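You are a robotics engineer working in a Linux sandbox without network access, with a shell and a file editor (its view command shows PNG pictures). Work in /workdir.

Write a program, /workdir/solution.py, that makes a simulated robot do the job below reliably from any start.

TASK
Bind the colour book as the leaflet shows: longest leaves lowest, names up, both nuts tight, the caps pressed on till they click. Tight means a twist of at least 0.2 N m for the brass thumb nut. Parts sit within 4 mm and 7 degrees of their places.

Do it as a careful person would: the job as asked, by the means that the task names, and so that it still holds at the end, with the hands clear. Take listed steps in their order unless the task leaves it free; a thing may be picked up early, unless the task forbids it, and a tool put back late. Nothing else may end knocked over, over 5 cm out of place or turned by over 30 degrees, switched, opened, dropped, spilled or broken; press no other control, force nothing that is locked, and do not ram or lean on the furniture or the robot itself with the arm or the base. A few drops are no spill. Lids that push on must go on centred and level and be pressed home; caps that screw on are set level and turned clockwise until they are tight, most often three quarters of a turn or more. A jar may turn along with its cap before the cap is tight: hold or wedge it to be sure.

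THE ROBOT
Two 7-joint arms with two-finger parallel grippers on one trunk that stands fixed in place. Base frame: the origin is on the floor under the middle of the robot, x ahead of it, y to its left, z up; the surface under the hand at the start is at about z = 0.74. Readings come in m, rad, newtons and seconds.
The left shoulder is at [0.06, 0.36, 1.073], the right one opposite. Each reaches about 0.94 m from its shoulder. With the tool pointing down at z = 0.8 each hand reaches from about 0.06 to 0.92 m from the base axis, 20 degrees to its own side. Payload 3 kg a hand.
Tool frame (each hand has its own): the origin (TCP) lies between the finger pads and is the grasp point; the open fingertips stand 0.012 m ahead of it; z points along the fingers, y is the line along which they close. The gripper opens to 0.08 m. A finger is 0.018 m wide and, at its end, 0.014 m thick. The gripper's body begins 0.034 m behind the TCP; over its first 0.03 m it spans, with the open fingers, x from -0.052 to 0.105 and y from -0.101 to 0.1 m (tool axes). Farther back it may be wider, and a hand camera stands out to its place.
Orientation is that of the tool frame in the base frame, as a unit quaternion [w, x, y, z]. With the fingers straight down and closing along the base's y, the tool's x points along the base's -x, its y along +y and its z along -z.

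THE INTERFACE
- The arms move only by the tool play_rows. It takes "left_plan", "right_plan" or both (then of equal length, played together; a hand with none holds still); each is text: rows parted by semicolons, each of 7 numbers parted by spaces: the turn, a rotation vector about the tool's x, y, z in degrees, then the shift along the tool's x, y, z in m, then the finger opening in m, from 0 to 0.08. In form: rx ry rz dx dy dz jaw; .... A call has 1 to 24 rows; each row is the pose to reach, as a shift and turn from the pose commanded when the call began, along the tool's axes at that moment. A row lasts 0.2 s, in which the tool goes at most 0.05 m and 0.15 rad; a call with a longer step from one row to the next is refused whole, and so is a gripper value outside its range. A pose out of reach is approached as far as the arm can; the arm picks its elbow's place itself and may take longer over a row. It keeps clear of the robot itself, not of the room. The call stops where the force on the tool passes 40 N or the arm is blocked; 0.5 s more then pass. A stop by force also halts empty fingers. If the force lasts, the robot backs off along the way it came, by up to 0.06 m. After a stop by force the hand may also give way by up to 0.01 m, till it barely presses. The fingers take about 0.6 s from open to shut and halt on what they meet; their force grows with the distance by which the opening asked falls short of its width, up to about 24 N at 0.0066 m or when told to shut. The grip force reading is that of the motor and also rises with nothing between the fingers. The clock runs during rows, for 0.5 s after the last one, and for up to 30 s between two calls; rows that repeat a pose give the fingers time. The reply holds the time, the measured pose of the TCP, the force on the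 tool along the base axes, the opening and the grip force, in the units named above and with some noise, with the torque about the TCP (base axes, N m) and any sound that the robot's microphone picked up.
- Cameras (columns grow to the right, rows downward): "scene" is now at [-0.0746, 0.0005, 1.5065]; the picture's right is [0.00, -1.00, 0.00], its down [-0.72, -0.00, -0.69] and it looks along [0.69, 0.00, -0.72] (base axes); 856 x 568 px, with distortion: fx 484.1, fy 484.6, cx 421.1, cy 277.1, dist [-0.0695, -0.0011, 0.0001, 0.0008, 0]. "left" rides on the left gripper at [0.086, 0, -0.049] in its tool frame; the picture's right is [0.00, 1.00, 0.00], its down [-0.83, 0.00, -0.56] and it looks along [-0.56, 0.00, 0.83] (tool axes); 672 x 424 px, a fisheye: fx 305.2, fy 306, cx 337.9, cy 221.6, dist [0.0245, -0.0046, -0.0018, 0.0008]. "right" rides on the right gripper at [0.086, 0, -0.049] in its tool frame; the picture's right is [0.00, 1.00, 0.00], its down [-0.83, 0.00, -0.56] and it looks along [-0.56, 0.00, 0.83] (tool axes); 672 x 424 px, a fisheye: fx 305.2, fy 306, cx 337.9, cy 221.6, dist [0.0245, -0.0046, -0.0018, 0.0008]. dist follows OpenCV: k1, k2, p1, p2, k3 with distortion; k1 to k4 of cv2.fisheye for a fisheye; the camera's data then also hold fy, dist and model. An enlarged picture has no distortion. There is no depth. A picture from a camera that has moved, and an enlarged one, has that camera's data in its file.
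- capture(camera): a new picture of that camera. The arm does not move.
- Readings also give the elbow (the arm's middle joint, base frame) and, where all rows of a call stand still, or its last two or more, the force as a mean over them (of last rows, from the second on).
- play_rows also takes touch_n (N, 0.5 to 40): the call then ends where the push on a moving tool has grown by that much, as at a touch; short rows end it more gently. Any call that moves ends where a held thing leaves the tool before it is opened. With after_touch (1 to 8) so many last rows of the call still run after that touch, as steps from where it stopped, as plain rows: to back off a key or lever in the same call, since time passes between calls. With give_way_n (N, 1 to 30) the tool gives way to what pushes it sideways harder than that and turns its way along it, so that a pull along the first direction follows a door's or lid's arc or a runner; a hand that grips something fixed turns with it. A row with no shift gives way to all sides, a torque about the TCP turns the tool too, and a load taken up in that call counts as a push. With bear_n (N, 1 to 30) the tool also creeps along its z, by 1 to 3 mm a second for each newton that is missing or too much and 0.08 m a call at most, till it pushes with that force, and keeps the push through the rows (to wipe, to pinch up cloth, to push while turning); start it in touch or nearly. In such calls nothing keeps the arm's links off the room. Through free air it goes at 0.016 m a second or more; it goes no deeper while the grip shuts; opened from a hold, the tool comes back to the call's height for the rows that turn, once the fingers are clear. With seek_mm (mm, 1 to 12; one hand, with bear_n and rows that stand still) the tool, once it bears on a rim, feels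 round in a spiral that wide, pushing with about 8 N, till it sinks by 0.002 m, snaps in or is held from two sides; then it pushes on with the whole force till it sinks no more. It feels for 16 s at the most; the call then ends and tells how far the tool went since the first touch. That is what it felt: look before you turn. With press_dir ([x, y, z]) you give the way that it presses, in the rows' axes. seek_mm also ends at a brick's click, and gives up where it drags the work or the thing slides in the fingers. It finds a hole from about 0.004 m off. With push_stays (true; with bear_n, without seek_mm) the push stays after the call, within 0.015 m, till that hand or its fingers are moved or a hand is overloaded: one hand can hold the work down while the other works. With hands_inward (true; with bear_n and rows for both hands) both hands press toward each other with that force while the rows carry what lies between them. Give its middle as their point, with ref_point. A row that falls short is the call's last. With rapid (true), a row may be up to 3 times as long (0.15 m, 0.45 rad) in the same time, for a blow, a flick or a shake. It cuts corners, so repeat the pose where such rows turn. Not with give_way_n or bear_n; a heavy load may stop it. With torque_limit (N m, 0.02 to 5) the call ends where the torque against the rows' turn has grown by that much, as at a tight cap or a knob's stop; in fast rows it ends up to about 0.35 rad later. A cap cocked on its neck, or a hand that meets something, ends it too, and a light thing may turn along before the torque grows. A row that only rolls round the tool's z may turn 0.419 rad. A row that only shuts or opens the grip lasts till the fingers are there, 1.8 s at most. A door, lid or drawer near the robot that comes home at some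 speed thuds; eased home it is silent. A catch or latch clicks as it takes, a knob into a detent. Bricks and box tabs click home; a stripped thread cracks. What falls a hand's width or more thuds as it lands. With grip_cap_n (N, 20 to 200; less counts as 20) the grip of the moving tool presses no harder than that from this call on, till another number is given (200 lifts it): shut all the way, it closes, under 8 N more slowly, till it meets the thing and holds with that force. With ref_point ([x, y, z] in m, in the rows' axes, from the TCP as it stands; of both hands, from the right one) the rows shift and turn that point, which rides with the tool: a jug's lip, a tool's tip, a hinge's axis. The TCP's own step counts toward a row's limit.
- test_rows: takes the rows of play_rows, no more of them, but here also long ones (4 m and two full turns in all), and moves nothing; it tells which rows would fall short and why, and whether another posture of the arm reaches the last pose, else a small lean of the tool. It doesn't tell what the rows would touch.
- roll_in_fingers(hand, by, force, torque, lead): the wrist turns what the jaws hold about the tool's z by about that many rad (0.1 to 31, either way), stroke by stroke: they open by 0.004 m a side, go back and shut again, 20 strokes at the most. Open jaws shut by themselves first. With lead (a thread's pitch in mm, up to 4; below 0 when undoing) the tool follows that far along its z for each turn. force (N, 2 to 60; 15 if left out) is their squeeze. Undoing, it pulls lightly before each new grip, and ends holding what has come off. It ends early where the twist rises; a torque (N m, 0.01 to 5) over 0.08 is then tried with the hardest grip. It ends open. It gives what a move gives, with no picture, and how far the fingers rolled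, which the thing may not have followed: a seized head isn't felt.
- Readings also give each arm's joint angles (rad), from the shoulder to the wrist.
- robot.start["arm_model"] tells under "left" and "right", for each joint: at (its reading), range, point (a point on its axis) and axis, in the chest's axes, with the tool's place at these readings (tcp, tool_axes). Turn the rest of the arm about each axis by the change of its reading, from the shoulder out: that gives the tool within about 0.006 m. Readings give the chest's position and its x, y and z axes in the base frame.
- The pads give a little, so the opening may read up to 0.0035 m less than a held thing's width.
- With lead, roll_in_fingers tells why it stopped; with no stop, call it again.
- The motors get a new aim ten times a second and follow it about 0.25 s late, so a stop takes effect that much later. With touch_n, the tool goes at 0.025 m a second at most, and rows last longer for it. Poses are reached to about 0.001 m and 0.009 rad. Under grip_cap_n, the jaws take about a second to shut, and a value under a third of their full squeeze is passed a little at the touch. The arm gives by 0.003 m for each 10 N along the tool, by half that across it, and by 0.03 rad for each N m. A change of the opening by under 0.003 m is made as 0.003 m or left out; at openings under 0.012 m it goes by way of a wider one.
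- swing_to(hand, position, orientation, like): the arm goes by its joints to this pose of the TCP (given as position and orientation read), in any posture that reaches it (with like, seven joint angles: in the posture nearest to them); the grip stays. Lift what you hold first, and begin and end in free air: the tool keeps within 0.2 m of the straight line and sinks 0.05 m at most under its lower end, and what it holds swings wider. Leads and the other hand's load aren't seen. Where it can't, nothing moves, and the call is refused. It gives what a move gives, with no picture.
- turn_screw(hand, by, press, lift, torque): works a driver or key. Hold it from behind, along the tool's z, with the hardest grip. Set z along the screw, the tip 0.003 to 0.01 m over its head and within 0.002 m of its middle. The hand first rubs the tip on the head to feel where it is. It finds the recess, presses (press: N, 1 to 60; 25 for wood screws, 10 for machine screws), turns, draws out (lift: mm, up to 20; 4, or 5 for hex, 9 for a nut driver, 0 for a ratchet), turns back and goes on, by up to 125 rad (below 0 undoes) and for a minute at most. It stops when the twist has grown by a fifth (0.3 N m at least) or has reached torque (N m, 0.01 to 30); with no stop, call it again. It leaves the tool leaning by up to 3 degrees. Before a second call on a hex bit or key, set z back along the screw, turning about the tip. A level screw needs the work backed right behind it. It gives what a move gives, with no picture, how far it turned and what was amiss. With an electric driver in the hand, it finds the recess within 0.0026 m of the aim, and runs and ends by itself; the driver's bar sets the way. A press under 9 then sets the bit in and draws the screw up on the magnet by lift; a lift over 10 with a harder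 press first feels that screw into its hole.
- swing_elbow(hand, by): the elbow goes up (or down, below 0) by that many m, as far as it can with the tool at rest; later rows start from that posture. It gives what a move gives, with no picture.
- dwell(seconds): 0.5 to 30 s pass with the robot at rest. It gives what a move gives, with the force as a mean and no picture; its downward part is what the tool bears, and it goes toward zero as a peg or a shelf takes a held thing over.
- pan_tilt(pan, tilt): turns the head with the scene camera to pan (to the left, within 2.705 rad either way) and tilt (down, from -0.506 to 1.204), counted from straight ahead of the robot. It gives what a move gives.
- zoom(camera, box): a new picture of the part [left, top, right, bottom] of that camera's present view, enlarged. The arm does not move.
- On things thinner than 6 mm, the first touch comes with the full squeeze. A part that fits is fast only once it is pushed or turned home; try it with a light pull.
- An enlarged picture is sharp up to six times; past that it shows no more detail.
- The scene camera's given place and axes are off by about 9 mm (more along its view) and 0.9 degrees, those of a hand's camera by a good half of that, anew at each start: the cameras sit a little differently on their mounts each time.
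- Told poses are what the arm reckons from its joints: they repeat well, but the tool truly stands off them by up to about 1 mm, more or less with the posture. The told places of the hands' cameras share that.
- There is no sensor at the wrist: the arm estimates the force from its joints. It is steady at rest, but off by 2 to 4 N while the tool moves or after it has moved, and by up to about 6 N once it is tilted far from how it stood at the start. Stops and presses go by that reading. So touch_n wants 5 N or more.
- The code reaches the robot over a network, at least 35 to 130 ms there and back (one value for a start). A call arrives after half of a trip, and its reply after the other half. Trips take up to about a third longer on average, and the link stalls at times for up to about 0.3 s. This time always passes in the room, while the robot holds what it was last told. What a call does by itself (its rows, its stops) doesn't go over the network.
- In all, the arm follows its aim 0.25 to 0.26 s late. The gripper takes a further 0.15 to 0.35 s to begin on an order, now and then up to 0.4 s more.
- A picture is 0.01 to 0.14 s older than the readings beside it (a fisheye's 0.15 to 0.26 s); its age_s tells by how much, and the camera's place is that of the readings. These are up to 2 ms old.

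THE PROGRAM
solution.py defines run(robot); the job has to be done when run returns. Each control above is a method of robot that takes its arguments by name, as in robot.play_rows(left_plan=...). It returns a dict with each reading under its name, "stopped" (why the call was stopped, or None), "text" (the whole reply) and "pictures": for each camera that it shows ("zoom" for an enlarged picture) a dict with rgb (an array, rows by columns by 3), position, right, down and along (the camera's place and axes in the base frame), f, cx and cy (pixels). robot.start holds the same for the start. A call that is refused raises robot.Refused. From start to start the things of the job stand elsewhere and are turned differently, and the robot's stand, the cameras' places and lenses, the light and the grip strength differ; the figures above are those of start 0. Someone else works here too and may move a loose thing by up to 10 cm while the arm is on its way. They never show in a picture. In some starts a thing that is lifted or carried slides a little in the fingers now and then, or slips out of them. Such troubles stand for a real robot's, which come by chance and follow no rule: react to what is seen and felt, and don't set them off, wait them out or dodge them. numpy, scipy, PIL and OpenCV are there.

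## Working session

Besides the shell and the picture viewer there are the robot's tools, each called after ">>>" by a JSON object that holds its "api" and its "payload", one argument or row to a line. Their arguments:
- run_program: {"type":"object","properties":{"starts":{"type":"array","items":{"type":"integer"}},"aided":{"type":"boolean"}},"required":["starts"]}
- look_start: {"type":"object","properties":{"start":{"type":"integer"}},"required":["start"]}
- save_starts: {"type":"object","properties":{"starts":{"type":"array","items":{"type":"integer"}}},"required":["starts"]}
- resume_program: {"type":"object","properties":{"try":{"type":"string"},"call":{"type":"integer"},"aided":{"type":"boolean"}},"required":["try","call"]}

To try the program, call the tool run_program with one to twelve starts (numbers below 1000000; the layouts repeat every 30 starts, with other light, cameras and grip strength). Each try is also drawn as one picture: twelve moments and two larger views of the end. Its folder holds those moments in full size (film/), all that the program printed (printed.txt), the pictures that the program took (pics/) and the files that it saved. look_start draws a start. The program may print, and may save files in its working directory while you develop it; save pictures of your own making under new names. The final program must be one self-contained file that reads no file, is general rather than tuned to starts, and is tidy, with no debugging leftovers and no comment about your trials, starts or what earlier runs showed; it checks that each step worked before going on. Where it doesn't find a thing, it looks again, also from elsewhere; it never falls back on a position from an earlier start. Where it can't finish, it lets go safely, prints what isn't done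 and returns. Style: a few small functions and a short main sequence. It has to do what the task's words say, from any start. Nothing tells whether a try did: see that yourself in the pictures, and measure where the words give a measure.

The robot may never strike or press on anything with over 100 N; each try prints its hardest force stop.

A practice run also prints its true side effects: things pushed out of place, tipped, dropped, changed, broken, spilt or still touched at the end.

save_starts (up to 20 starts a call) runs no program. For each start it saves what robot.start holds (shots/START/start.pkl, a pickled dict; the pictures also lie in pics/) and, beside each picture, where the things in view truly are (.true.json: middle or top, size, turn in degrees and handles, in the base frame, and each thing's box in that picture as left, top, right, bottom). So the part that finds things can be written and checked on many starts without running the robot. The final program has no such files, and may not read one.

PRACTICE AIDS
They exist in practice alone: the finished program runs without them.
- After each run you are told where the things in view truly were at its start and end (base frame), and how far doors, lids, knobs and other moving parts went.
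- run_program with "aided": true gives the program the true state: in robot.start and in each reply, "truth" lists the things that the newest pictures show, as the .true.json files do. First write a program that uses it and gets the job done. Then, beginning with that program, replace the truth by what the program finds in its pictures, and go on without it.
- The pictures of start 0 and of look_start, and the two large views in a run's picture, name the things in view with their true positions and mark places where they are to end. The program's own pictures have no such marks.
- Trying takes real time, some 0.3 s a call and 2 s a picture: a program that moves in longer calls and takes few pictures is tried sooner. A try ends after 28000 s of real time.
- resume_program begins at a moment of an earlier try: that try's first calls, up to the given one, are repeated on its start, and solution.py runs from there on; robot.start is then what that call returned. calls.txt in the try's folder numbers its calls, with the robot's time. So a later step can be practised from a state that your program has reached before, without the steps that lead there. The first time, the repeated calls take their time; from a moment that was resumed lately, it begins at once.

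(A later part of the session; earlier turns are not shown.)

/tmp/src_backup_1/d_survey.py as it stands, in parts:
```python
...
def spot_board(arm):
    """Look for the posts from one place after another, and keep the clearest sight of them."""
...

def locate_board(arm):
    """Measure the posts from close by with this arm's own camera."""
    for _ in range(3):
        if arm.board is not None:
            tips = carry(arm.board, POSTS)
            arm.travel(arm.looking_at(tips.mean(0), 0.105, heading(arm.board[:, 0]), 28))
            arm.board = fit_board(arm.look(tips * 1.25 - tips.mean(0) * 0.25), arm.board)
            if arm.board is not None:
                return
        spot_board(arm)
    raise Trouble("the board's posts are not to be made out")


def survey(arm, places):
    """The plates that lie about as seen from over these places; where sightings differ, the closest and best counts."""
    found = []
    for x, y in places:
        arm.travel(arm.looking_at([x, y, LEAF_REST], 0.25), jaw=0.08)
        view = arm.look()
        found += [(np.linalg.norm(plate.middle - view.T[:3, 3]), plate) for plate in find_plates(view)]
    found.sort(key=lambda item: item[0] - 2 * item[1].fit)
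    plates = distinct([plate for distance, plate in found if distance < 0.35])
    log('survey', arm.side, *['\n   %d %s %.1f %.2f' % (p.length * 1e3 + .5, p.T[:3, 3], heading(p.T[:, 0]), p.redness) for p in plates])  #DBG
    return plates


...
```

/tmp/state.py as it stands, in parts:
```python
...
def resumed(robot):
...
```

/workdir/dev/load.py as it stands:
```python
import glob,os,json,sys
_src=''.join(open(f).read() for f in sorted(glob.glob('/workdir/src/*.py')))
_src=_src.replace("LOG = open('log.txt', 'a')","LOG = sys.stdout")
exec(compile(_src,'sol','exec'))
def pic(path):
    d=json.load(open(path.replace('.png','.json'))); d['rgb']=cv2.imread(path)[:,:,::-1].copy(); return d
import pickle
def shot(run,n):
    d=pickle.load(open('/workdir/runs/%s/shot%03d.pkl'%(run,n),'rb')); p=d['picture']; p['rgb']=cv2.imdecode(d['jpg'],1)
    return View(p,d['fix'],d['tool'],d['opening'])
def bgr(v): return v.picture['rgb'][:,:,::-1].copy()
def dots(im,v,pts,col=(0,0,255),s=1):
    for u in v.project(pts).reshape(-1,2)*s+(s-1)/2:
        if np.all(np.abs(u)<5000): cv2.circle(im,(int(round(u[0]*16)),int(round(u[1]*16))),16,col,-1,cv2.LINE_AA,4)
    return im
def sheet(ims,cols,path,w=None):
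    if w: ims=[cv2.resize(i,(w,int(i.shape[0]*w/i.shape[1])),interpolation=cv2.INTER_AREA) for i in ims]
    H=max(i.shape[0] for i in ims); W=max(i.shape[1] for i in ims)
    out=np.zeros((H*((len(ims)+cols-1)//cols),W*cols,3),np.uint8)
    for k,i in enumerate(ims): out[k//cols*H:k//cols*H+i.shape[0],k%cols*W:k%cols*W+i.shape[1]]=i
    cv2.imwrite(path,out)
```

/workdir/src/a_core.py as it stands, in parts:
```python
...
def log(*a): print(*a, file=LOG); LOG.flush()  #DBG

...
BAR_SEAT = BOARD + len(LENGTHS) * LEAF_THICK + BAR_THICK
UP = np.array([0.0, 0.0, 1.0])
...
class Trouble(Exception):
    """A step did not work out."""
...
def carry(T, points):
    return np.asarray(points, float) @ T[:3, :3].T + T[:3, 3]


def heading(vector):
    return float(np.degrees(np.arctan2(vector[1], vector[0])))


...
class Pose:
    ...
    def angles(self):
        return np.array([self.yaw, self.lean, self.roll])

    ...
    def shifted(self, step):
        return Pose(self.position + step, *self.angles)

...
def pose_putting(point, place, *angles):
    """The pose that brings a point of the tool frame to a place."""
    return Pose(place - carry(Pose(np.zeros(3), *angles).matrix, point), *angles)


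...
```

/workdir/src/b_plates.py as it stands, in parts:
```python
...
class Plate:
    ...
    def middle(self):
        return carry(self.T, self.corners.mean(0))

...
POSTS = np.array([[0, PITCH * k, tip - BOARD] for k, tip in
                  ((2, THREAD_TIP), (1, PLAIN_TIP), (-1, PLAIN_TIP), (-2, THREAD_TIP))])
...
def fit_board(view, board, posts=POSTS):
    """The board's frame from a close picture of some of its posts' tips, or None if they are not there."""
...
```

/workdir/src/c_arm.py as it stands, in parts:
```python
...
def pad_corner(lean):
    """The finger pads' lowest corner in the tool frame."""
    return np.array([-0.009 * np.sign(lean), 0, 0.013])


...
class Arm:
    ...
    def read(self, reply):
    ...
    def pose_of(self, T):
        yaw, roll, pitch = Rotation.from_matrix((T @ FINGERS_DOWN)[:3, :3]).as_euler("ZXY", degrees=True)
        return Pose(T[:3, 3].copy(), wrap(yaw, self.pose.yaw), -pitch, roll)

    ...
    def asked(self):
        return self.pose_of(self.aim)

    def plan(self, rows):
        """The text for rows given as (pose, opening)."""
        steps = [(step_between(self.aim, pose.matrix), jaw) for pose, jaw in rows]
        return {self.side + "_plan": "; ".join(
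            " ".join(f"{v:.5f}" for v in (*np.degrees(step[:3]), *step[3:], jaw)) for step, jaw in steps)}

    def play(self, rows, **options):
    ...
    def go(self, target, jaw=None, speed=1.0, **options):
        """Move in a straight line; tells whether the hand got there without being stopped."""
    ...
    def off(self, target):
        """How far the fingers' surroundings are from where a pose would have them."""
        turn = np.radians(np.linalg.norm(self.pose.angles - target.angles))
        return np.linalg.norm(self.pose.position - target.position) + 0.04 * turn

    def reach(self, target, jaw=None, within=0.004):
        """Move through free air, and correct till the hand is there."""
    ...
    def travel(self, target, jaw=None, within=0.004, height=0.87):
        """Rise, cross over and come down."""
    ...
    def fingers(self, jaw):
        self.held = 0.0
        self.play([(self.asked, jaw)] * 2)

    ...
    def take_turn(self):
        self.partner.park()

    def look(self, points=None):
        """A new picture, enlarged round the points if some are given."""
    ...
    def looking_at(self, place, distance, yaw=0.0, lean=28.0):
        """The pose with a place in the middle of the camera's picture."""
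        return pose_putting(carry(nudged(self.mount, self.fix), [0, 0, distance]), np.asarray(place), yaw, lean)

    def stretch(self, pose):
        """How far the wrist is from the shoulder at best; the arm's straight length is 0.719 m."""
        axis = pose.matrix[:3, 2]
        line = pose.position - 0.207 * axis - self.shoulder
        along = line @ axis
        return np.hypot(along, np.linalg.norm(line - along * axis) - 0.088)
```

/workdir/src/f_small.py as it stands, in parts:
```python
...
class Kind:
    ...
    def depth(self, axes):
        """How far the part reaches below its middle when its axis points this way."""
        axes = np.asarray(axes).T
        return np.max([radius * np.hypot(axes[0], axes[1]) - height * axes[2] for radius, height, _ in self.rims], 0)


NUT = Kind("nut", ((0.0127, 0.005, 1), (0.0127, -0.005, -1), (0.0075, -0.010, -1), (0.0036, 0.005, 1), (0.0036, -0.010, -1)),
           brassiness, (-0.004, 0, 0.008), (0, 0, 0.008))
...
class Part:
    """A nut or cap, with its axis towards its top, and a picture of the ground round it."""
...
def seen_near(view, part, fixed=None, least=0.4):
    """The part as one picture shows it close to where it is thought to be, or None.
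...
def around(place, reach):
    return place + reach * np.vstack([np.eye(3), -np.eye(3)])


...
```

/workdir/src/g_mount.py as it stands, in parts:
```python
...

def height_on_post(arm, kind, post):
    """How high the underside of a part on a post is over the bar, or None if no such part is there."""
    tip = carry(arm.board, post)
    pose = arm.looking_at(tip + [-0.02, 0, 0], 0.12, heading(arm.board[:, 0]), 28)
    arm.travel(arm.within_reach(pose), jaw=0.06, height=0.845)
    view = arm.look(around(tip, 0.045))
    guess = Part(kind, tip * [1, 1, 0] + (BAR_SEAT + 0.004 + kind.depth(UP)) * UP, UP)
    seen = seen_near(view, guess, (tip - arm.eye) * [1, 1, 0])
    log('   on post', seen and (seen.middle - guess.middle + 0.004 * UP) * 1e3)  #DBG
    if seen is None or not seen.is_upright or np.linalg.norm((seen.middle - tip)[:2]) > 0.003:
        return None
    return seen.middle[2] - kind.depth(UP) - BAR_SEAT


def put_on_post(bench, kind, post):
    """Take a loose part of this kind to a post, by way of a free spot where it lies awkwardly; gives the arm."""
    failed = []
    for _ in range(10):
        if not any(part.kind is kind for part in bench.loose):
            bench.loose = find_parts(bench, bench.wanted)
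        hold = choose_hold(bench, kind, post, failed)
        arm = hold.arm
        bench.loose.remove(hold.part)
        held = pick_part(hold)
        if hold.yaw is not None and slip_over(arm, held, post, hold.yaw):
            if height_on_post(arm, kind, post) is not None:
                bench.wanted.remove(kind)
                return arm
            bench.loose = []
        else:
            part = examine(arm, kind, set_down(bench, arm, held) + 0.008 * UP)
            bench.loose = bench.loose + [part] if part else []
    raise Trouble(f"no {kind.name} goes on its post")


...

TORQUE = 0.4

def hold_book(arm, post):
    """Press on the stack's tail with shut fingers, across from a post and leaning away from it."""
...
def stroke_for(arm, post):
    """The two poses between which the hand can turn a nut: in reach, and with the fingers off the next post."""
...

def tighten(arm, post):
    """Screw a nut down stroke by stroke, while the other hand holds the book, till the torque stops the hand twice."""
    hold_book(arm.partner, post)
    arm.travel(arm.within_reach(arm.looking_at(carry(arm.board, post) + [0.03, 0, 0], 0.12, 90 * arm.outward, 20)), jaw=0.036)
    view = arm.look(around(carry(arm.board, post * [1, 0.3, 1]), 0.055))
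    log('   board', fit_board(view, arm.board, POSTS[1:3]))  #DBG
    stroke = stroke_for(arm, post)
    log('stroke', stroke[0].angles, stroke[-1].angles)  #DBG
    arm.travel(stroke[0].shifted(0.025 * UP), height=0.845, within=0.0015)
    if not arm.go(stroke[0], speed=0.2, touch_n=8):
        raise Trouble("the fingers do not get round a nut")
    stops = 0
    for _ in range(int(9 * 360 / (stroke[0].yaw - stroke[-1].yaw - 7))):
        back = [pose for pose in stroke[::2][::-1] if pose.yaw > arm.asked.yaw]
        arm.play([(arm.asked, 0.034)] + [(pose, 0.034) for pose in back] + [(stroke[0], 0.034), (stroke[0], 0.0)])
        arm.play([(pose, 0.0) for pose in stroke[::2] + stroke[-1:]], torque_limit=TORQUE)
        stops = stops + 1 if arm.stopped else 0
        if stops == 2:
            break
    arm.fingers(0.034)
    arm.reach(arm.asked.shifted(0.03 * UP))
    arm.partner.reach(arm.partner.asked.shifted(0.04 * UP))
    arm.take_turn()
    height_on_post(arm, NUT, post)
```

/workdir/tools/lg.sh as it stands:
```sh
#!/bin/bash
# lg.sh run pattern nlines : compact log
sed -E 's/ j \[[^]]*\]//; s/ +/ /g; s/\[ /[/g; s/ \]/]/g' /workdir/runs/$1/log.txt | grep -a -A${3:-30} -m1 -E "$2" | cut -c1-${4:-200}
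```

```bash
cd /workdir; grep -a -m1 -A1 'stopped in row 6' runs/031_start4/log.txt | cut -c150-900; cat tools/shots.py; python3 tools/shots.py 031_start4 3 420 18 19 20 30 31 37 43 49 55
```

```text
{'touch_n': 7} stopped in row 6 (right hand): the force on the tool changed by as much as was asked; the commanded pose now lies on the row's line, as far along as the tool got 

import sys
exec(open('/workdir/dev/load.py').read())
run=sys.argv[1]; cols=int(sys.argv[2]); w=int(sys.argv[3])
ims=[]
for n in sys.argv[4:]:
    im=bgr(shot(run,int(n))); cv2.putText(im,n,(5,25),0,0.9,(0,0,255),2); ims.append(im)
sheet(ims,cols,'/tmp/s.png',w)
```

View /tmp/s.png

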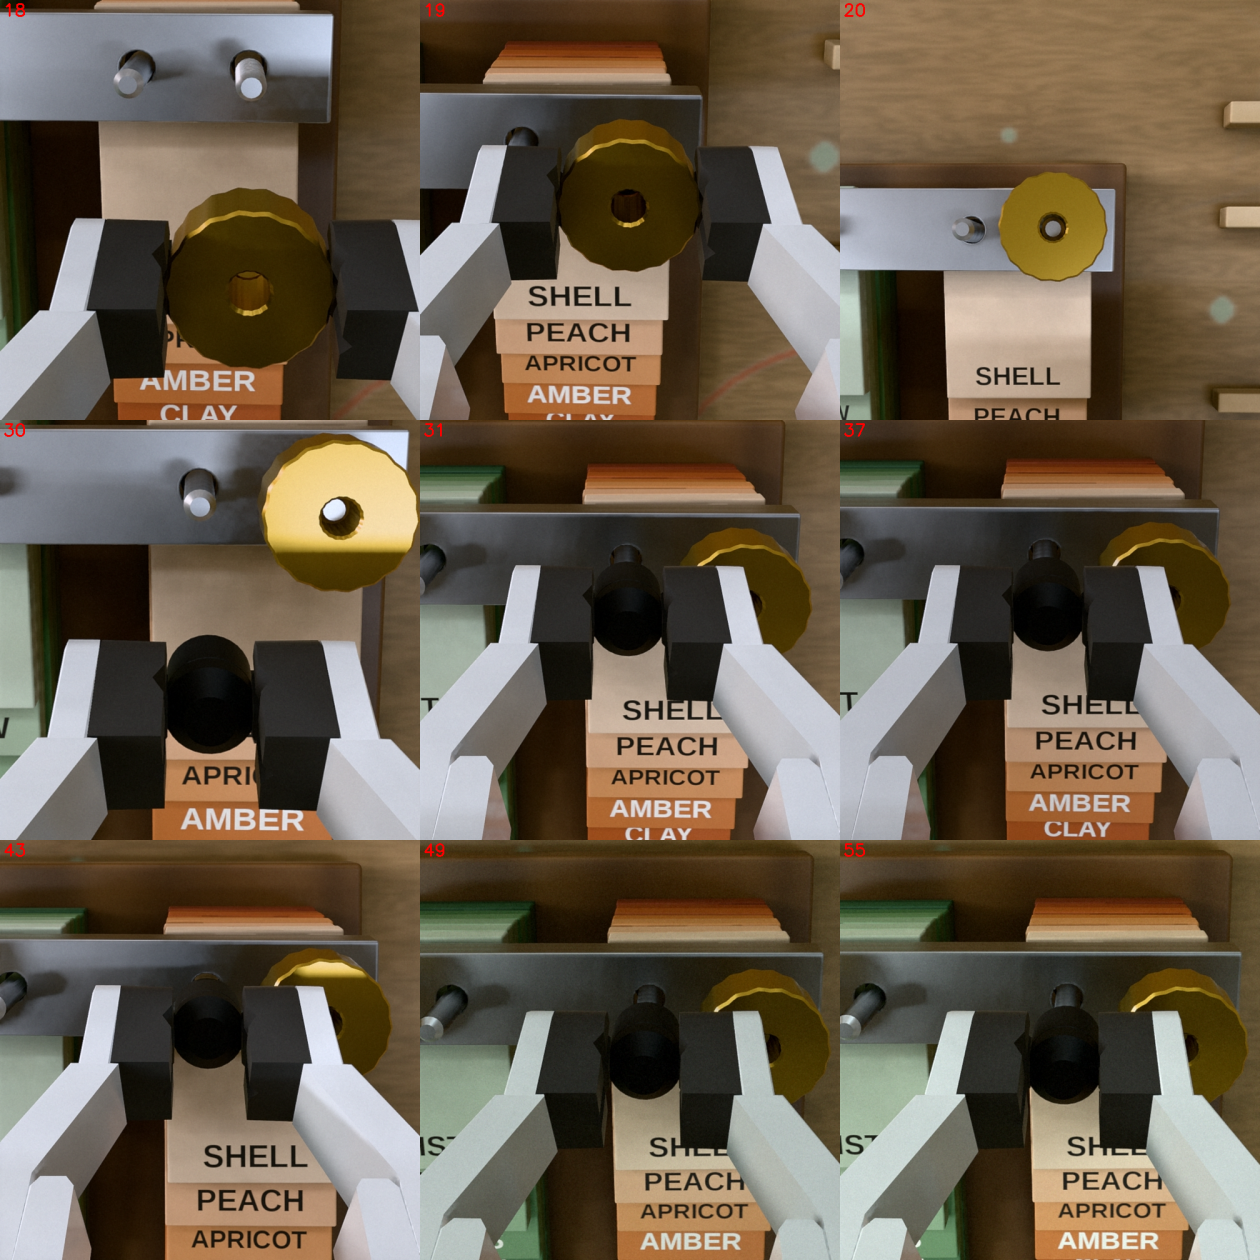

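```bash
cd /workdir; grep -n -E ' 7(0[0-9]|1[0-9])(\.[0-9])? ?s?' runs/031_start4/calls.txt | cut -c1-140 | head; head -3 runs/031_start4/calls.txt | cut -c1-200; tools/lg.sh 031_start4 '^hold left nut' 30 170 | tail -22
```

```text
424:424 700.8 s play_rows
425:425 702.2 s play_rows
426:426 702.3 s zoom
427:427 704.2 s play_rows
428:428 706.4 s play_rows
429:429 706.5 s zoom
430:430 707.7 s play_rows
431:431 709.1 s play_rows
432:432 710.7 s play_rows
433:433 710.8 s zoom
1 3.2 s play_rows
2 6.4 s play_rows
3 10.0 s play_rows
 l 5 err [-0.9 0.6 -0.6] 0.0 -0.2 at [0.6643 -0.2133 0.7679] -9 25 0.0 f [0.2 2.3 1.1] w 0.0392 694.2 {'touch_n': 8} 
 l 2 err [-0.9 0.6 -0.6] 0.0 -0.2 at [0.6643 -0.2133 0.7679] -9 25 0.0 f [0. 2.5 1.2] w 0.0262 695.6 
 l 4 err [-0.5 0.5 -0.6] 0.0 -0.2 at [0.6647 -0.2134 0.7979] -9 25 0.0 f [-1.7 1.3 1.7] w 0.0262 697.0 
 l 5 err [-0.8 -0.3 -0.4] 0.0 0.0 at [0.6639 -0.2137 0.8696] -9 25 0.0 f [-2.3 0.9 1.9] w 0.0262 698.6 
 l 8 err [-0.1 0.4 0.2] -0.2 0.0 at [0.7545 -0.0312 0.8702] 0 25 0.3 f [0.8 -1.7 1.6] w 0.0262 700.8 
 l 4 err [-0.3 -0.1 -0.4] -0.2 0.2 at [0.7543 -0.0317 0.8482] 0 25 -0.2 f [-0.6 0.7 2.1] w 0.0262 702.2 
 shot 26
fit_part nut [0.7552 -0.0327 0.8397] tilt 5 to 85 score 0.53
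contrast 0.87
fit_board [0.7812 -0.081 0.7614] -0.11 96 0.95
 in hand [0.1408 -1.0122 -0.1429]
 l 4 err [0.4 -0.2 -0.4] -0.1 0.1 at [0.7808 -0.0321 0.841] 0 25 -0.2 f [-1.4 0.8 2.6] w 0.0262 704.2 
 l 8 err [0.6 -0.1 0.1] -0.1 0.1 at [0.781 -0.032 0.833] 0 25 -0.2 f [-0.3 1.3 2.] w 0.0262 706.4 {'touch_n': 7} 
 sunk [-0.606 0.0543 3.3806]
 shot 27
 l 2 err [0.7 -0.1 0.2] -0.1 0.1 at [0.7811 -0.032 0.8331] 0 25 -0.2 f [-0.4 1.3 2.6] w 0.0343 707.7 
 l 4 err [0.3 0.1 0.1] -0.1 0.1 at [0.7807 -0.0318 0.853] 0 25 -0.2 f [-0.6 -1.1 0.8] w 0.0343 709.1 
 l 5 err [-0.1 0.5 -0.2] 0.0 0.0 at [0.7206 -0.0274 0.8517] 0 28 0.1 f [-0.9 1. 0.3] w 0.0602 710.7 
 shot 28
fit_part nut [0.7813 -0.0334 0.8224] tilt 4 to 90 score 0.77
 on post [0.0078 -0.4127 9.8706]
CAP
```

```bash
cd /workdir
cat > dev/m10.py <<'E'


def run(robot):
    bench = resumed(robot)
    for arm, post in ((bench.left, POSTS[0]), (bench.right, POSTS[3])):
        log('TIGHTEN', arm.side)
        tighten(arm, post)
E
tools/res.sh 018_start4 dev/m10.py
```

```text
(no output)
```

>>> {"api": "resume_program", "payload": {
  "try": "031_start4",
  "call": 433
}}

```text
start 4: the program crashed; ended at 731 s after 10 calls; force stops 0; side effects: book orange1 is still touched; picture: runs/032_start4/film.png
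truly, at the start (base frame, m): clay shade leaf middle [0.796, 0.272, 0.759], turned -90.0 degrees; sage shade leaf middle [0.653, 0.272, 0.759], turned -90.0 degrees; pine shade leaf middle [0.781, 0.198, 0.759], turned -90.0 degrees; mist shade leaf middle [0.638, 0.198, 0.759], turned -90.0 degrees; peach shade leaf middle [0.819, 0.124, 0.759], turned -90.0 degrees; brick shade leaf middle [0.675, 0.124, 0.759], turned -90.0 degrees; moss shade leaf middle [0.804, 0.05, 0.759], turned -90.0 degrees; amber shade leaf middle [0.661, 0.05, 0.759], turned -90.0 degrees; willow shade leaf middle [0.819, -0.21, 0.759], turned -90.0 degrees; ivy shade leaf middle [0.675, -0.21, 0.759], turned -90.0 degrees; rust shade leaf middle [0.781, -0.284, 0.759], turned -90.0 degrees; shell shade leaf middle [0.638, -0.284, 0.759], turned -90.0 degrees; fern shade leaf middle [0.796, -0.358, 0.759], turned -90.0 degrees; apricot shade leaf middle [0.653, -0.358, 0.759], turned -90.0 degrees; clamp bar middle [0.588, -0.08, 0.76], turned -90.0 degrees; brass thumb nut middle [0.78, -0.435, 0.756], turned 30.0 degrees
truly, at the end (base frame, m): clay shade leaf middle [0.734, -0.115, 0.773], turned -90.0 degrees; sage shade leaf middle [0.748, -0.043, 0.783], turned -90.0 degrees; pine shade leaf middle [0.718, -0.044, 0.763], turned -90.0 degrees; mist shade leaf middle [0.763, -0.044, 0.793], turned -90.0 degrees; peach shade leaf middle [0.756, -0.115, 0.788], turned -90.0 degrees; brick shade leaf middle [0.726, -0.115, 0.768], turned -90.0 degrees; moss shade leaf middle [0.741, -0.045, 0.778], turned -90.0 degrees; amber shade leaf middle [0.741, -0.115, 0.778], turned -90.0 degrees; willow shade leaf middle [0.756, -0.044, 0.788], turned -90.0 degrees; ivy shade leaf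 middle [0.726, -0.045, 0.768], turned -90.0 degrees; rust shade leaf middle [0.719, -0.115, 0.763], turned -90.0 degrees; shell shade leaf middle [0.763, -0.116, 0.793], turned -90.0 degrees; fern shade leaf middle [0.733, -0.045, 0.773], turned -90.0 degrees; apricot shade leaf middle [0.749, -0.115, 0.783], turned -90.0 degrees; clamp bar middle [0.782, -0.079, 0.799], turned -90.0 degrees; brass thumb nut middle [0.782, -0.128, 0.816], turned 147.0 degrees
Traceback (most recent call last):
  File "solution.py", line 1437, in run
    tighten(arm, post)
    ~~~~~~~^^^^^^^^^^^
  File "solution.py", line 1367, in tighten
    arm.travel(arm.within_reach(arm.looking_at(carry(arm.board, post) + [0.03, 0, 0], 0.12, 90 * arm.outward, 20)), jaw=0.036)
    ~~~~~~~~~~^^^^^^^^^^^^^^^^^^^^^^^^^^^^^^^^^^^^^^^^^^^^^^^^^^^^^^^^^^^^^^^^^^^^^^^^^^^^^^^^^^^^^^^^^^^^^^^^^^^^^^^^^^^^^^^^
  File "solution.py", line 579, in travel
    self.cross(target, jaw, within)
    ~~~~~~~~~~^^^^^^^^^^^^^^^^^^^^^
  File "solution.py", line 568, in cross
    self.reach(target, jaw, within)
    ~~~~~~~~~~^^^^^^^^^^^^^^^^^^^^^
  File "solution.py", line 556, in reach
    raise Trouble(f"the {self.side} hand does not get to {target.position.round(3)}")
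<run_path>.Trouble: the left hand does not get to [ 0.715 -0.014  0.858]
```

```bash
cd /workdir; cat runs/032_start4/log.txt | cut -c1-330
```

```text
TIGHTEN left
    l 5 err [-0.2 -0.3 -0.4] -0.1 -0.0 at [ 0.7207 -0.0277  0.9296] 0 28 0.1 f [ 0.2  1.2 -0.1] w 0.0602 j [ 0.7  0.7 -0.2  1.6 -0.4  0.5 -2.3] 713.7   
    l 15 err [-0.9 -0.8  0.1] 0.1 0.1 at [0.6191 0.4592 0.9801] 40 10 -0.0 f [-0.7 -0.1  1.6] w 0.0602 j [ 0.2  0.1 -0.3  2.2 -0.1  0.7 -2.5] 717.3   
    r 18 err [-0.3  0.5 -0.2] 0.1 -0.1 at [ 0.6485 -0.1196  0.8698] -146 -22 -0.0 f [-0.5 -0.8  1.1] w 0.0 j [ 0.7  0.5 -0.3  2.1  0.7  0.2 -0.8] 721.5   
    r 5 err [-0.1 -0.2 -0.2] 0.1 -0.1 at [ 0.6487 -0.1203  0.7959] -146 -22 -0.0 f [-0.5 -0.5  0.5] w 0.0 j [ 0.5  0.6 -0.1  2.   0.9  0.1 -0.9] 723.1   
    r 8 err [-0.4 -0.5  8.5] 0.0 -0.1 at [ 0.6484 -0.1206  0.7846] -146 -22 0.1 f [-0.9 -1.2  0.6] w 0.0 j [ 0.5  0.7 -0.   2.   0.9  0.1 -1. ] 724.7 {'touch_n': 6} stopped in row 5 (right hand): the force on the tool changed by as much as was asked; the commanded pose now lies on the row's line, as far along as the tool got 
    r 5 err [0.4 0.2 6.5] 0.1 -0.2 at [ 0.6488 -0.1204  0.7841] -146 -22 0.3 f [-3.5 -1.6 12.2] w 0.0 j [ 0.5  0.7 -0.   2.   0.9  0.1 -1. ] 726.3   
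    l 15 err [-8.1 38.1  9.8] -4.0 -0.7 at [0.7071 0.0238 0.8675] 86 19 0.1 f [ 0.7 -1.2  1.3] w 0.0362 j [ 0.1  1.1  0.7  1.1 -0.9  1.4 -0.7] 731.4   
```

View /workdir/runs/032_start4/film.png

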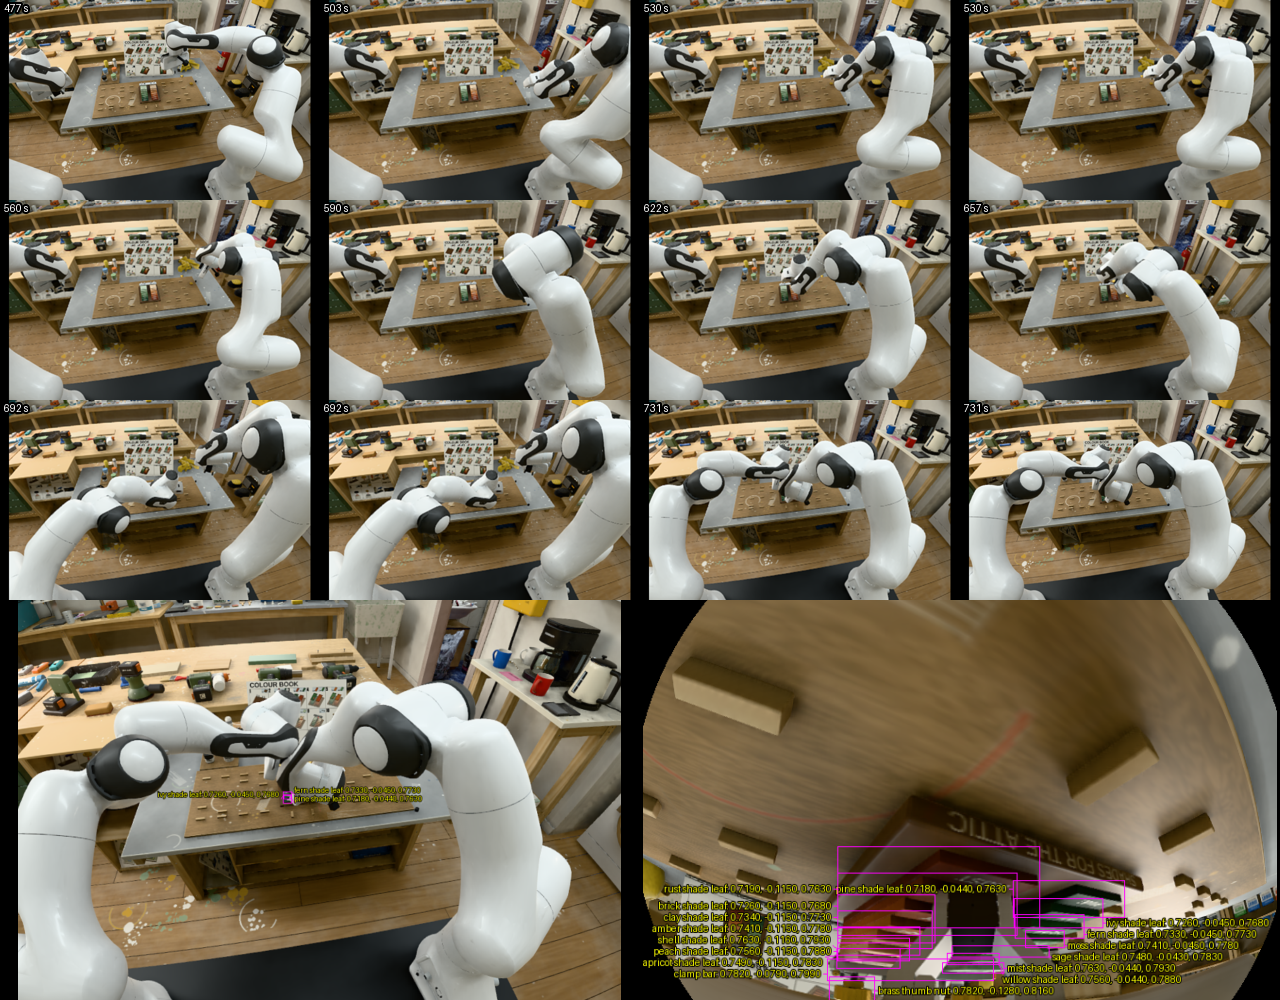

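```bash
cd /workdir; python3 - <<'E'
import re
p='src/d_survey.py'; s=open(p).read()
old=s[s.index('def locate_board(arm):'):s.index('def survey(arm')]
new='''def locate_board(arm, posts=POSTS):
    """Measure the bare posts from close by with this arm's own camera."""
    for distance, lean in ((0.105, 28), (0.12, 36), (0.11, 22)):
        if arm.board is None:
            spot_board(arm)
        tips = carry(arm.board, POSTS)
        arm.travel(arm.looking_at(tips.mean(0), distance, heading(arm.board[:, 0]), lean), jaw=max(arm.jaw, 0.03))
        board = fit_board(arm.look(tips * 1.25 - tips.mean(0) * 0.25), arm.board, posts)
        if board is not None:
            arm.board = board
            return
        spot_board(arm)
    raise Trouble("the board's posts are not to be made out")


'''
s=s.replace(old,new); open(p,'w').write(s)

p='src/g_mount.py'; s=open(p).read()
old=s[s.index('def height_on_post('):s.index('def put_on_post(')]
new='''def height_on_post(arm, kind, post, guess):
    """Seen from a hand just over a post: how high the part on it stands over the bar, or None if none is there."""
    tip = carry(arm.board, post)
    part = Part(kind, tip * [1, 1, 0] + (BAR_SEAT + guess + kind.depth(UP)) * UP, UP)
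    seen = seen_near(arm.look(around(part.middle, 0.03)), part, (tip - arm.eye) * [1, 1, 0])
    log('   on post', seen and (seen.middle - part.middle + guess * UP) * 1e3)  #DBG
    if seen is None or not seen.is_upright or np.linalg.norm((seen.middle - tip)[:2]) > 0.003:
        return None
    return seen.middle[2] - kind.depth(UP) - BAR_SEAT


'''
s=s.replace(old,new)
s=s.replace("if height_on_post(arm, kind, post) is not None:","if height_on_post(arm, kind, post, 0.006) is not None:")
old=s[s.index('def tighten('):]
new='''def tighten(arm, post):
    """Screw a nut down stroke by stroke, while the other hand holds the book, till the torque stops the hand twice."""
    arm.take_turn()
    locate_board(arm, POSTS[1:3])
    hold_book(arm.partner, post)
    stroke = stroke_for(arm, post)
    log('stroke', stroke[0].angles, stroke[-1].angles)  #DBG
    arm.travel(stroke[0].shifted(0.025 * UP), jaw=0.036, within=0.0015)
    height_on_post(arm, NUT, post, 0.004)
    if not arm.go(stroke[0], speed=0.2, touch_n=8):
        raise Trouble("the fingers do not get round a nut")
    stops = 0
    for _ in range(int(9 * 360 / (stroke[0].yaw - stroke[-1].yaw - 7))):
        back = [pose for pose in stroke[::2][::-1] if pose.yaw > arm.asked.yaw]
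        arm.play([(arm.asked, 0.034)] + [(pose, 0.034) for pose in back] + [(stroke[0], 0.034), (stroke[0], 0.0)])
        before = arm.moment  #DBG
        arm.play([(pose, 0.0) for pose in stroke[::2] + stroke[-1:]], torque_limit=TORQUE)
        log('   moment', before, arm.moment, arm.reply[arm.partner.side + '_force'])  #DBG
        stops = stops + 1 if arm.stopped else 0
        if stops == 2:
            break
    arm.fingers(0.036)
    arm.reach(arm.asked.shifted(0.025 * UP))
    height_on_post(arm, NUT, post, 0.002)
    arm.partner.reach(arm.partner.asked.shifted(0.04 * UP))
    arm.take_turn()
'''
s=s.replace(old,new).replace("TORQUE = 0.4","TORQUE = 0.35")
open(p,'w').write(s)
E
tools/res.sh 018_start4 dev/m10.py
```

```text
(no output)
```

>>> {"api": "resume_program", "payload": {
  "try": "031_start4",
  "call": 433
}}

```text
start 4: the program crashed; ended at 1156 s after 150 calls; force stops 0; side effects: book orange1 is still touched; picture: runs/033_start4/film.png
truly, at the start (base frame, m): clay shade leaf middle [0.796, 0.272, 0.759], turned -90.0 degrees; sage shade leaf middle [0.653, 0.272, 0.759], turned -90.0 degrees; pine shade leaf middle [0.781, 0.198, 0.759], turned -90.0 degrees; mist shade leaf middle [0.638, 0.198, 0.759], turned -90.0 degrees; peach shade leaf middle [0.819, 0.124, 0.759], turned -90.0 degrees; brick shade leaf middle [0.675, 0.124, 0.759], turned -90.0 degrees; moss shade leaf middle [0.804, 0.05, 0.759], turned -90.0 degrees; amber shade leaf middle [0.661, 0.05, 0.759], turned -90.0 degrees; willow shade leaf middle [0.819, -0.21, 0.759], turned -90.0 degrees; ivy shade leaf middle [0.675, -0.21, 0.759], turned -90.0 degrees; rust shade leaf middle [0.781, -0.284, 0.759], turned -90.0 degrees; shell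 shade leaf middle [0.638, -0.284, 0.759], turned -90.0 degrees; fern shade leaf middle [0.796, -0.358, 0.759], turned -90.0 degrees; apricot shade leaf middle [0.653, -0.358, 0.759], turned -90.0 degrees; clamp bar middle [0.588, -0.08, 0.76], turned -90.0 degrees; brass thumb nut middle [0.78, -0.435, 0.756], turned 30.0 degrees
truly, at the end (base frame, m): clay shade leaf middle [0.738, -0.116, 0.773], turned -91.0 degrees; sage shade leaf middle [0.753, -0.044, 0.783], turned -91.0 degrees; pine shade leaf middle [0.723, -0.044, 0.763], turned -91.0 degrees; mist shade leaf middle [0.768, -0.045, 0.793], turned -90.0 degrees; peach shade leaf middle [0.759, -0.117, 0.788], turned -91.0 degrees; brick shade leaf middle [0.73, -0.116, 0.768], turned -91.0 degrees; moss shade leaf middle [0.745, -0.046, 0.778], turned -90.0 degrees; amber shade leaf middle [0.744, -0.116, 0.778], turned -91.0 degrees; willow shade leaf middle [0.76, -0.045, 0.788], turned -91.0 degrees; ivy shade leaf middle [0.731, -0.045, 0.768], turned -91.0 degrees; rust shade leaf middle [0.723, -0.117, 0.763], turned -91.0 degrees; shell shade leaf middle [0.767, -0.118, 0.793], turned -90.0 degrees; fern shade leaf middle [0.738, -0.045, 0.773], turned -91.0 degrees; apricot shade leaf middle [0.752, -0.117, 0.783], turned -91.0 degrees; clamp bar middle [0.786, -0.081, 0.799], turned -91.0 degrees; brass thumb nut middle [0.786, -0.13, 0.816], turned 146.0 degrees
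Traceback (most recent call last):
  File "solution.py", line 1438, in run
    tighten(arm, post)
    ~~~~~~~^^^^^^^^^^^
  File "solution.py", line 1385, in tighten
    arm.reach(arm.asked.shifted(0.025 * UP))
    ~~~~~~~~~^^^^^^^^^^^^^^^^^^^^^^^^^^^^^^^
  File "solution.py", line 556, in reach
    raise Trouble(f"the {self.side} hand does not get to {target.position.round(3)}")
<run_path>.Trouble: the left hand does not get to [ 0.782 -0.03   0.846]
```

```bash
cd /workdir; cat runs/033_start4/log.txt | cut -c1-250 | sed -E 's/ +/ /g' | head -48; echo ...;  tail -14 runs/033_start4/log.txt | cut -c1-300 | sed -E 's/ +/ /g'
```

```text
TIGHTEN left
 l 5 err [ 0. -0.6 0.4] -0.1 -0.1 at [ 0.7393 -0.0755 0.8704] 0 28 0.1 f [0. 1.1 1.4] w 0.0602 j [ 0.7 0.9 -0.2 1.4 -0.3 0.5 -2.2] 713.7 
 l 4 err [ 0.7 -0.3 0.4] -0.1 -0.1 at [ 0.74 -0.0752 0.8365] 0 28 0.1 f [-0.9 -0.7 4. ] w 0.0602 j [ 0.7 1. -0.2 1.3 -0.3 0.5 -2.2] 715.1 
 shot 1
contrast 0.92
fit_board [ 0.7813 -0.0808 0.7612] -0.07 96 0.98
 l 6 err [0. 0.4 0. ] 0.0 0.0 at [ 0.74 -0.0748 0.93 ] 0 28 0.1 f [0. 2.2 1.4] w 0.0602 j [ 0.7 0.8 -0.1 1.4 -0.3 0.6 -2.3] 717.2 
 l 16 err [-3. -0.7 0.7] 0.4 0.3 at [0.617 0.4593 0.9807] 40 10 -0.1 f [-0.7 0.4 1.4] w 0.0602 j [ 0.2 0.1 -0.3 2.2 -0.1 0.6 -2.5] 721.0 
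 r 18 err [-0.6 0.8 -0.5] 0.2 0.0 at [ 0.6482 -0.1193 0.8695] -146 -22 -0.0 f [-0.9 -0.6 1. ] w 0.0 j [ 0.7 0.5 -0.3 2.1 0.7 0.2 -0.8] 725.2 
 r 5 err [-0.3 -0.4 -0.3] 0.2 0.0 at [ 0.6485 -0.1205 0.7958] -146 -22 -0.0 f [ 0.3 -0.1 1.1] w 0.0 j [ 0.5 0.6 -0.1 2. 0.8 0.1 -0.9] 726.8 
 r 8 err [ 0.2 -0.8 8.7] 0.2 0.1 at [ 0.649 -0.1209 0.7848] -146 -22 0.1 f [-0.4 -0.1 0.7] w 0.0 j [ 0.5 0.7 -0. 2. 0.8 0.1 -0.9] 728.5 {'touch_n': 6} stopped in row 5 (right hand): the force on the tool changed by as much as was asked; 
 r 5 err [0.1 0.7 6.3] 0.1 -0.3 at [ 0.6491 -0.1202 0.7841] -146 -22 0.4 f [-4.6 -0.7 14.1] w 0.0 j [ 0.5 0.7 -0. 2. 0.8 0.1 -0.9] 730.1 
stroke [137.9278 -30. 0. ] [ 81.9278 -30. 0. ]
 l 17 err [ 0.2 -0.2 -1.1] 0.1 0.2 at [ 0.7797 -0.0314 0.8689] 138 -30 0.1 f [0.6 1.5 1.5] w 0.0362 j [ 0.7 0.9 -0.2 1.3 0.7 0.4 -0.7] 734.1 
 l 4 err [ 0.1 -0.2 -0.1] 0.1 0.1 at [ 0.7796 -0.0314 0.8462] 138 -30 0.1 f [-2.4 -0.2 1.6] w 0.0362 j [ 0.9 1. -0.5 1.3 1. 0.5 -0.8] 736.0 
 shot 2
fit_part nut [ 0.7822 -0.032 0.8189] tilt 2 to -165 score 0.73
 on post [0.8741 0.8861 6.4 ]
 l 6 err [-0.3 -0.3 24.3] 0.1 0.1 at [ 0.7792 -0.0315 0.8456] 138 -30 0.1 f [-1.4 -0.3 2.1] w 0.0362 j [ 0.9 1. -0.5 1.3 1. 0.5 -0.9] 737.3 {'touch_n': 8} 
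 l 3 err [ 0.2 -0.3 24.7] 0.1 0.1 at [ 0.7797 -0.0315 0.846 ] 138 -30 -0.0 f [-0.8 -0.2 4.1] w 0.0 j [ 0.9 1. -0.5 1.3 1. 0.5 -0.8] 738.7 
 l 9 err [-0.7 -0.2 24.3] -0.1 0.0 at [ 0.781 -0.0306 0.8456] 82 -30 -0.1 f [-1.6 -2.1 1.4] w 0.0 j [ 0.5 1.2 -0.2 0.8 0.8 1.1 -1.6] 741.1 {'torque_limit': 0.35} 
 moment [0.36 0.19 0.11] [0.28 0.03 0.08] [-3.4, 0.0, 13.6]
 l 10 err [-0.2 0.2 24.8] 0.1 0.1 at [ 0.7793 -0.031 0.8461] 138 -30 -0.0 f [ 0.2 2.1 -0.3] w 0.0 j [ 0.8 1. -0.4 1.3 1. 0.5 -0.8] 744.7 
 l 9 err [-0.2 0.3 23.8] -0.3 0.1 at [ 0.7815 -0.0301 0.8451] 82 -30 0.1 f [-0.5 0.6 1.6] w 0.0 j [ 0.5 1.2 -0.2 0.8 0.8 1.1 -1.6] 747.2 {'torque_limit': 0.35} 
 moment [ 0.03 -0.09 0.14] [0.14 0.07 0.08] [-3.8, -0.3, 13.3]
 l 10 err [-0.1 0.4 24.3] 0.0 0.1 at [ 0.7794 -0.0308 0.8456] 138 -30 -0.1 f [-1.7 0.6 0.8] w 0.0 j [ 0.8 1. -0.5 1.3 1. 0.5 -0.9] 751.0 
 l 9 err [-0.6 0.4 23.6] 0.1 0.3 at [ 0.7811 -0.03 0.8449] 82 -30 -0.1 f [-0.9 -2.1 2.6] w 0.0 j [ 0.5 1.2 -0.2 0.8 0.8 1.1 -1.6] 753.4 {'torque_limit': 0.35} 
 moment [0.14 0.02 0.26] [0.37 0.17 0.21] [-4.2, -0.1, 12.9]
 l 10 err [-0.3 -0. 24.6] -0.3 -0.4 at [ 0.7792 -0.0312 0.8459] 138 -30 0.0 f [0. 2.4 1.8] w 0.0 j [ 0.8 1. -0.5 1.3 1. 0.5 -0.9] 757.2 
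 l 9 err [-0.6 0.6 23.4] -0.2 -0.1 at [ 0.7811 -0.0298 0.8447] 82 -30 -0.0 f [-1.9 -0.1 2.6] w 0.0 j [ 0.5 1.2 -0.2 0.8 0.8 1.1 -1.6] 759.6 {'torque_limit': 0.35} 
 moment [0. 0.3 0.12] [ 0.12 -0.05 0.2 ] [-4.6, -0.1, 13.1]
 l 10 err [-0.4 -0.1 24.5] -0.2 -0.0 at [ 0.7791 -0.0313 0.8458] 138 -30 0.2 f [-1.4 -1.1 1.8] w 0.0 j [ 0.8 1. -0.4 1.3 1. 0.5 -0.8] 763.6 
 l 9 err [-0.7 -0. 23.5] -0.0 0.1 at [ 0.781 -0.0304 0.8448] 82 -30 -0.1 f [-1.9 -0.5 0.9] w 0.0 j [ 0.5 1.2 -0.2 0.8 0.8 1.1 -1.6] 766.0 {'torque_limit': 0.35} 
 moment [ 0.19 -0.06 0.25] [ 0.2 -0.07 0.28] [-5.4, -0.9, 13.3]
 l 10 err [-0.2 -0.2 24. ] -0.2 -0.1 at [ 0.7793 -0.0314 0.8453] 138 -30 0.3 f [-1. 0.2 1.3] w 0.0 j [ 0.9 1. -0.5 1.3 1. 0.5 -0.9] 769.8 
 l 9 err [-0.4 0.3 23.3] -0.1 -0.1 at [ 0.7813 -0.0301 0.8446] 82 -30 -0.2 f [0.4 0. 1.2] w 0.0 j [ 0.5 1.2 -0.2 0.8 0.8 1.1 -1.7] 772.2 {'torque_limit': 0.35} 
 moment [ 0.32 -0.01 0.36] [-0.03 0.3 0.03] [-5.1, -0.5, 12.7]
 l 10 err [-0.4 0.2 23.6] 0.2 -0.3 at [ 0.7791 -0.031 0.8449] 138 -30 0.1 f [0.2 0.9 0.5] w 0.0 j [ 0.8 1. -0.5 1.3 1. 0.5 -0.9] 776.0 
 l 9 err [-0.6 0.6 23.2] -0.0 0.1 at [ 0.7811 -0.0298 0.8445] 82 -30 -0.1 f [-1.6 -1.8 0.8] w 0.0 j [ 0.5 1.2 -0.3 0.8 0.8 1.1 -1.6] 778.4 {'torque_limit': 0.35} 
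 moment [-0.04 0.21 0.26] [0.16 0.01 0.11] [-4.9, -0.3, 12.4]
 l 10 err [ 0.1 0.3 24. ] 0.0 0.1 at [ 0.7796 -0.0309 0.8453] 138 -30 -0.1 f [ 0.1 -0.3 1.5] w 0.0 j [ 0.8 1. -0.5 1.3 1. 0.5 -0.8] 782.4 
 l 9 err [-0.5 0.3 23.1] 0.1 -0.1 at [ 0.7812 -0.0301 0.8444] 82 -30 -0.2 f [-0.8 0.9 1.5] w 0.0 j [ 0.5 1.2 -0.2 0.8 0.8 1.1 -1.7] 784.8 {'torque_limit': 0.35} 
 moment [0.09 0.18 0.19] [0.05 0.07 0.18] [-5.3, -0.3, 12.1]
 l 10 err [-0.1 0.5 23.9] -0.1 -0.1 at [ 0.7794 -0.0307 0.8452] 138 -30 0.1 f [-1.2 0.1 1.3] w 0.0 j [ 0.8 1. -0.5 1.3 1. 0.5 -0.9] 789.0 
 l 9 err [-0. 0.7 23.3] -0.2 0.2 at [ 0.7817 -0.0297 0.8446] 82 -30 0.1 f [-1. -0.1 2.5] w 0.0 j [ 0.5 1.2 -0.2 0.8 0.8 1.1 -1.6] 791.4 {'torque_limit': 0.35} 
 moment [ 0.17 -0.05 0.2 ] [ 0.11 -0.08 0.06] [-6.0, -0.4, 11.1]
 l 10 err [-0.7 0.1 23.9] -0.2 0.1 at [ 0.7788 -0.0311 0.8452] 138 -30 -0.0 f [ 0.3 -1.1 1.5] w 0.0 j [ 0.9 1. -0.5 1.3 1. 0.5 -0.9] 795.2 
 l 9 err [-0.4 0.4 22.4] -0.1 0.2 at [ 0.7813 -0.03 0.8437] 82 -30 0.2 f [-1.1 -1.4 0.9] w 0.0 j [ 0.5 1.2 -0.3 0.8 0.8 1.1 -1.6] 797.6 {'torque_limit': 0.35} 
...
 l 11 err [-1.6 4.2 16.7] 0.1 -0.0 at [ 0.7779 -0.027 0.838 ] 138 -30 0.0 f [-1.3 2.8 4.7] w 0.0 j [-0. 1.1 0.7 1.3 -0.8 0.4 0.1] 1129.7 
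 l 9 err [-1.7 4.5 17. ] -0.4 0.2 at [ 0.78 -0.0259 0.8383] 82 -30 0.0 f [-4.6 1.7 6.9] w 0.0 j [-0.1 1.4 1.1 0.9 -0.6 1.1 -1.2] 1132.1 {'torque_limit': 0.35} 
 moment [0.03 0.14 0.2 ] [-0.11 -0.11 0.2 ] [0.0, 0.3, 9.8]
 l 10 err [-1.6 3.9 16.6] -0.2 -0.1 at [ 0.7779 -0.0273 0.8379] 138 -30 -0.2 f [-2.1 1.7 4.2] w 0.0 j [ 0. 1.1 0.6 1.3 -0.8 0.4 0.1] 1136.4 
 l 9 err [-1.6 4.6 17.1] 0.0 -0.1 at [ 0.7801 -0.0258 0.8384] 82 -30 0.0 f [-2.1 -0.8 7.4] w 0.0 j [-0.1 1.4 1.1 0.9 -0.6 1. -1.2] 1138.8 {'torque_limit': 0.35} 
 moment [-0.03 -0.04 0.15] [ 0.08 -0.04 0.15] [0.0, 0.0, 10.3]
 l 11 err [-1.8 4.2 16.6] 0.1 -0.1 at [ 0.7777 -0.027 0.8379] 138 -30 -0.1 f [-1.3 0.6 4.9] w 0.0 j [ 0. 1.1 0.6 1.3 -0.8 0.4 0.1] 1143.4 
 l 9 err [-1.1 4.5 17. ] -0.1 -0.2 at [ 0.7806 -0.0259 0.8383] 82 -30 -0.0 f [-1.3 0.8 5.8] w 0.0 j [-0.1 1.4 1. 0.9 -0.6 1. -1.2] 1145.8 {'torque_limit': 0.35} 
 moment [0.29 0.12 0.16] [0.03 0.08 0.07] [-0.3, -0.1, 9.9]
 l 11 err [-2. 3.8 16.8] 0.1 0.1 at [ 0.7775 -0.0274 0.8381] 138 -30 0.1 f [-0.5 2.2 4.1] w 0.0 j [ 0. 1.1 0.6 1.3 -0.7 0.4 0.1] 1150.4 
 l 9 err [-1.7 4.1 16.9] -0.3 -0.1 at [ 0.78 -0.0263 0.8382] 82 -30 -0.2 f [ 0. -1. 7.] w 0.0 j [-0. 1.4 1. 0.9 -0.6 1. -1.2] 1152.8 {'torque_limit': 0.35} 
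 moment [-0.01 0.2 0.15] [0.08 0.1 0.17] [-0.4, -0.3, 10.3]
 l 2 err [-1.6 4.2 17. ] -0.4 -0.1 at [ 0.7801 -0.0262 0.8383] 82 -30 -0.3 f [ 0.2 -0.1 2.3] w 0.0359 j [-0. 1.4 1. 0.9 -0.6 1. -1.2] 1154.6 
 l 4 err [-1.5 3.8 15.1] -0.3 -0.1 at [ 0.7802 -0.0266 0.8614] 82 -30 0.1 f [-0.5 1.6 0.9] w 0.0359 j [-0.1 1.4 1. 0.9 -0.6 1.1 -1.2] 1156.0 
```

```bash
cd /workdir; sed -n '440,448p' runs/033_start4/calls.txt; cat > dev/m11.py <<'E'


def run(robot):
    bench = resumed(robot)
    arm = bench.left
    arm.pose.yaw = 138; arm.pose = arm.pose_of(arm.T)
    post = POSTS[0]
    def test(pose):
        r = robot.test_rows(**arm.plan([(pose, 0.036)]))
        log(pose.angles.round(), pose.position, r['text'][:400], [k for k in r if k != 'text'])
    for lean in (0, -10, -20, -30, -40):
        for turn in (138, 126, 110, 90):
            pose = pose_putting([0, 0, 0.005], carry(arm.board, post), turn, lean)
            pose = pose.shifted((BAR_SEAT + 0.003 - carry(pose.matrix, pad_corner(lean))[2]) * UP)
            log(round(arm.stretch(pose), 3)); test(pose)
    arm.go(arm.asked.shifted(-0.025 * UP), speed=0.2, touch_n=8)
    log(arm.reply['text'])
E
tools/res.sh 018_start4 dev/m11.py; grep -n ' 73[5-7]\.' runs/033_start4/calls.txt
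```

```text
440 717.2 s play_rows
441 721.0 s play_rows
442 725.2 s play_rows
443 726.8 s play_rows
444 728.5 s play_rows
445 730.1 s play_rows
446 734.1 s play_rows
447 736.0 s play_rows
448 736.1 s zoom
447:447 736.0 s play_rows
448:448 736.1 s zoom
449:449 737.3 s play_rows
```

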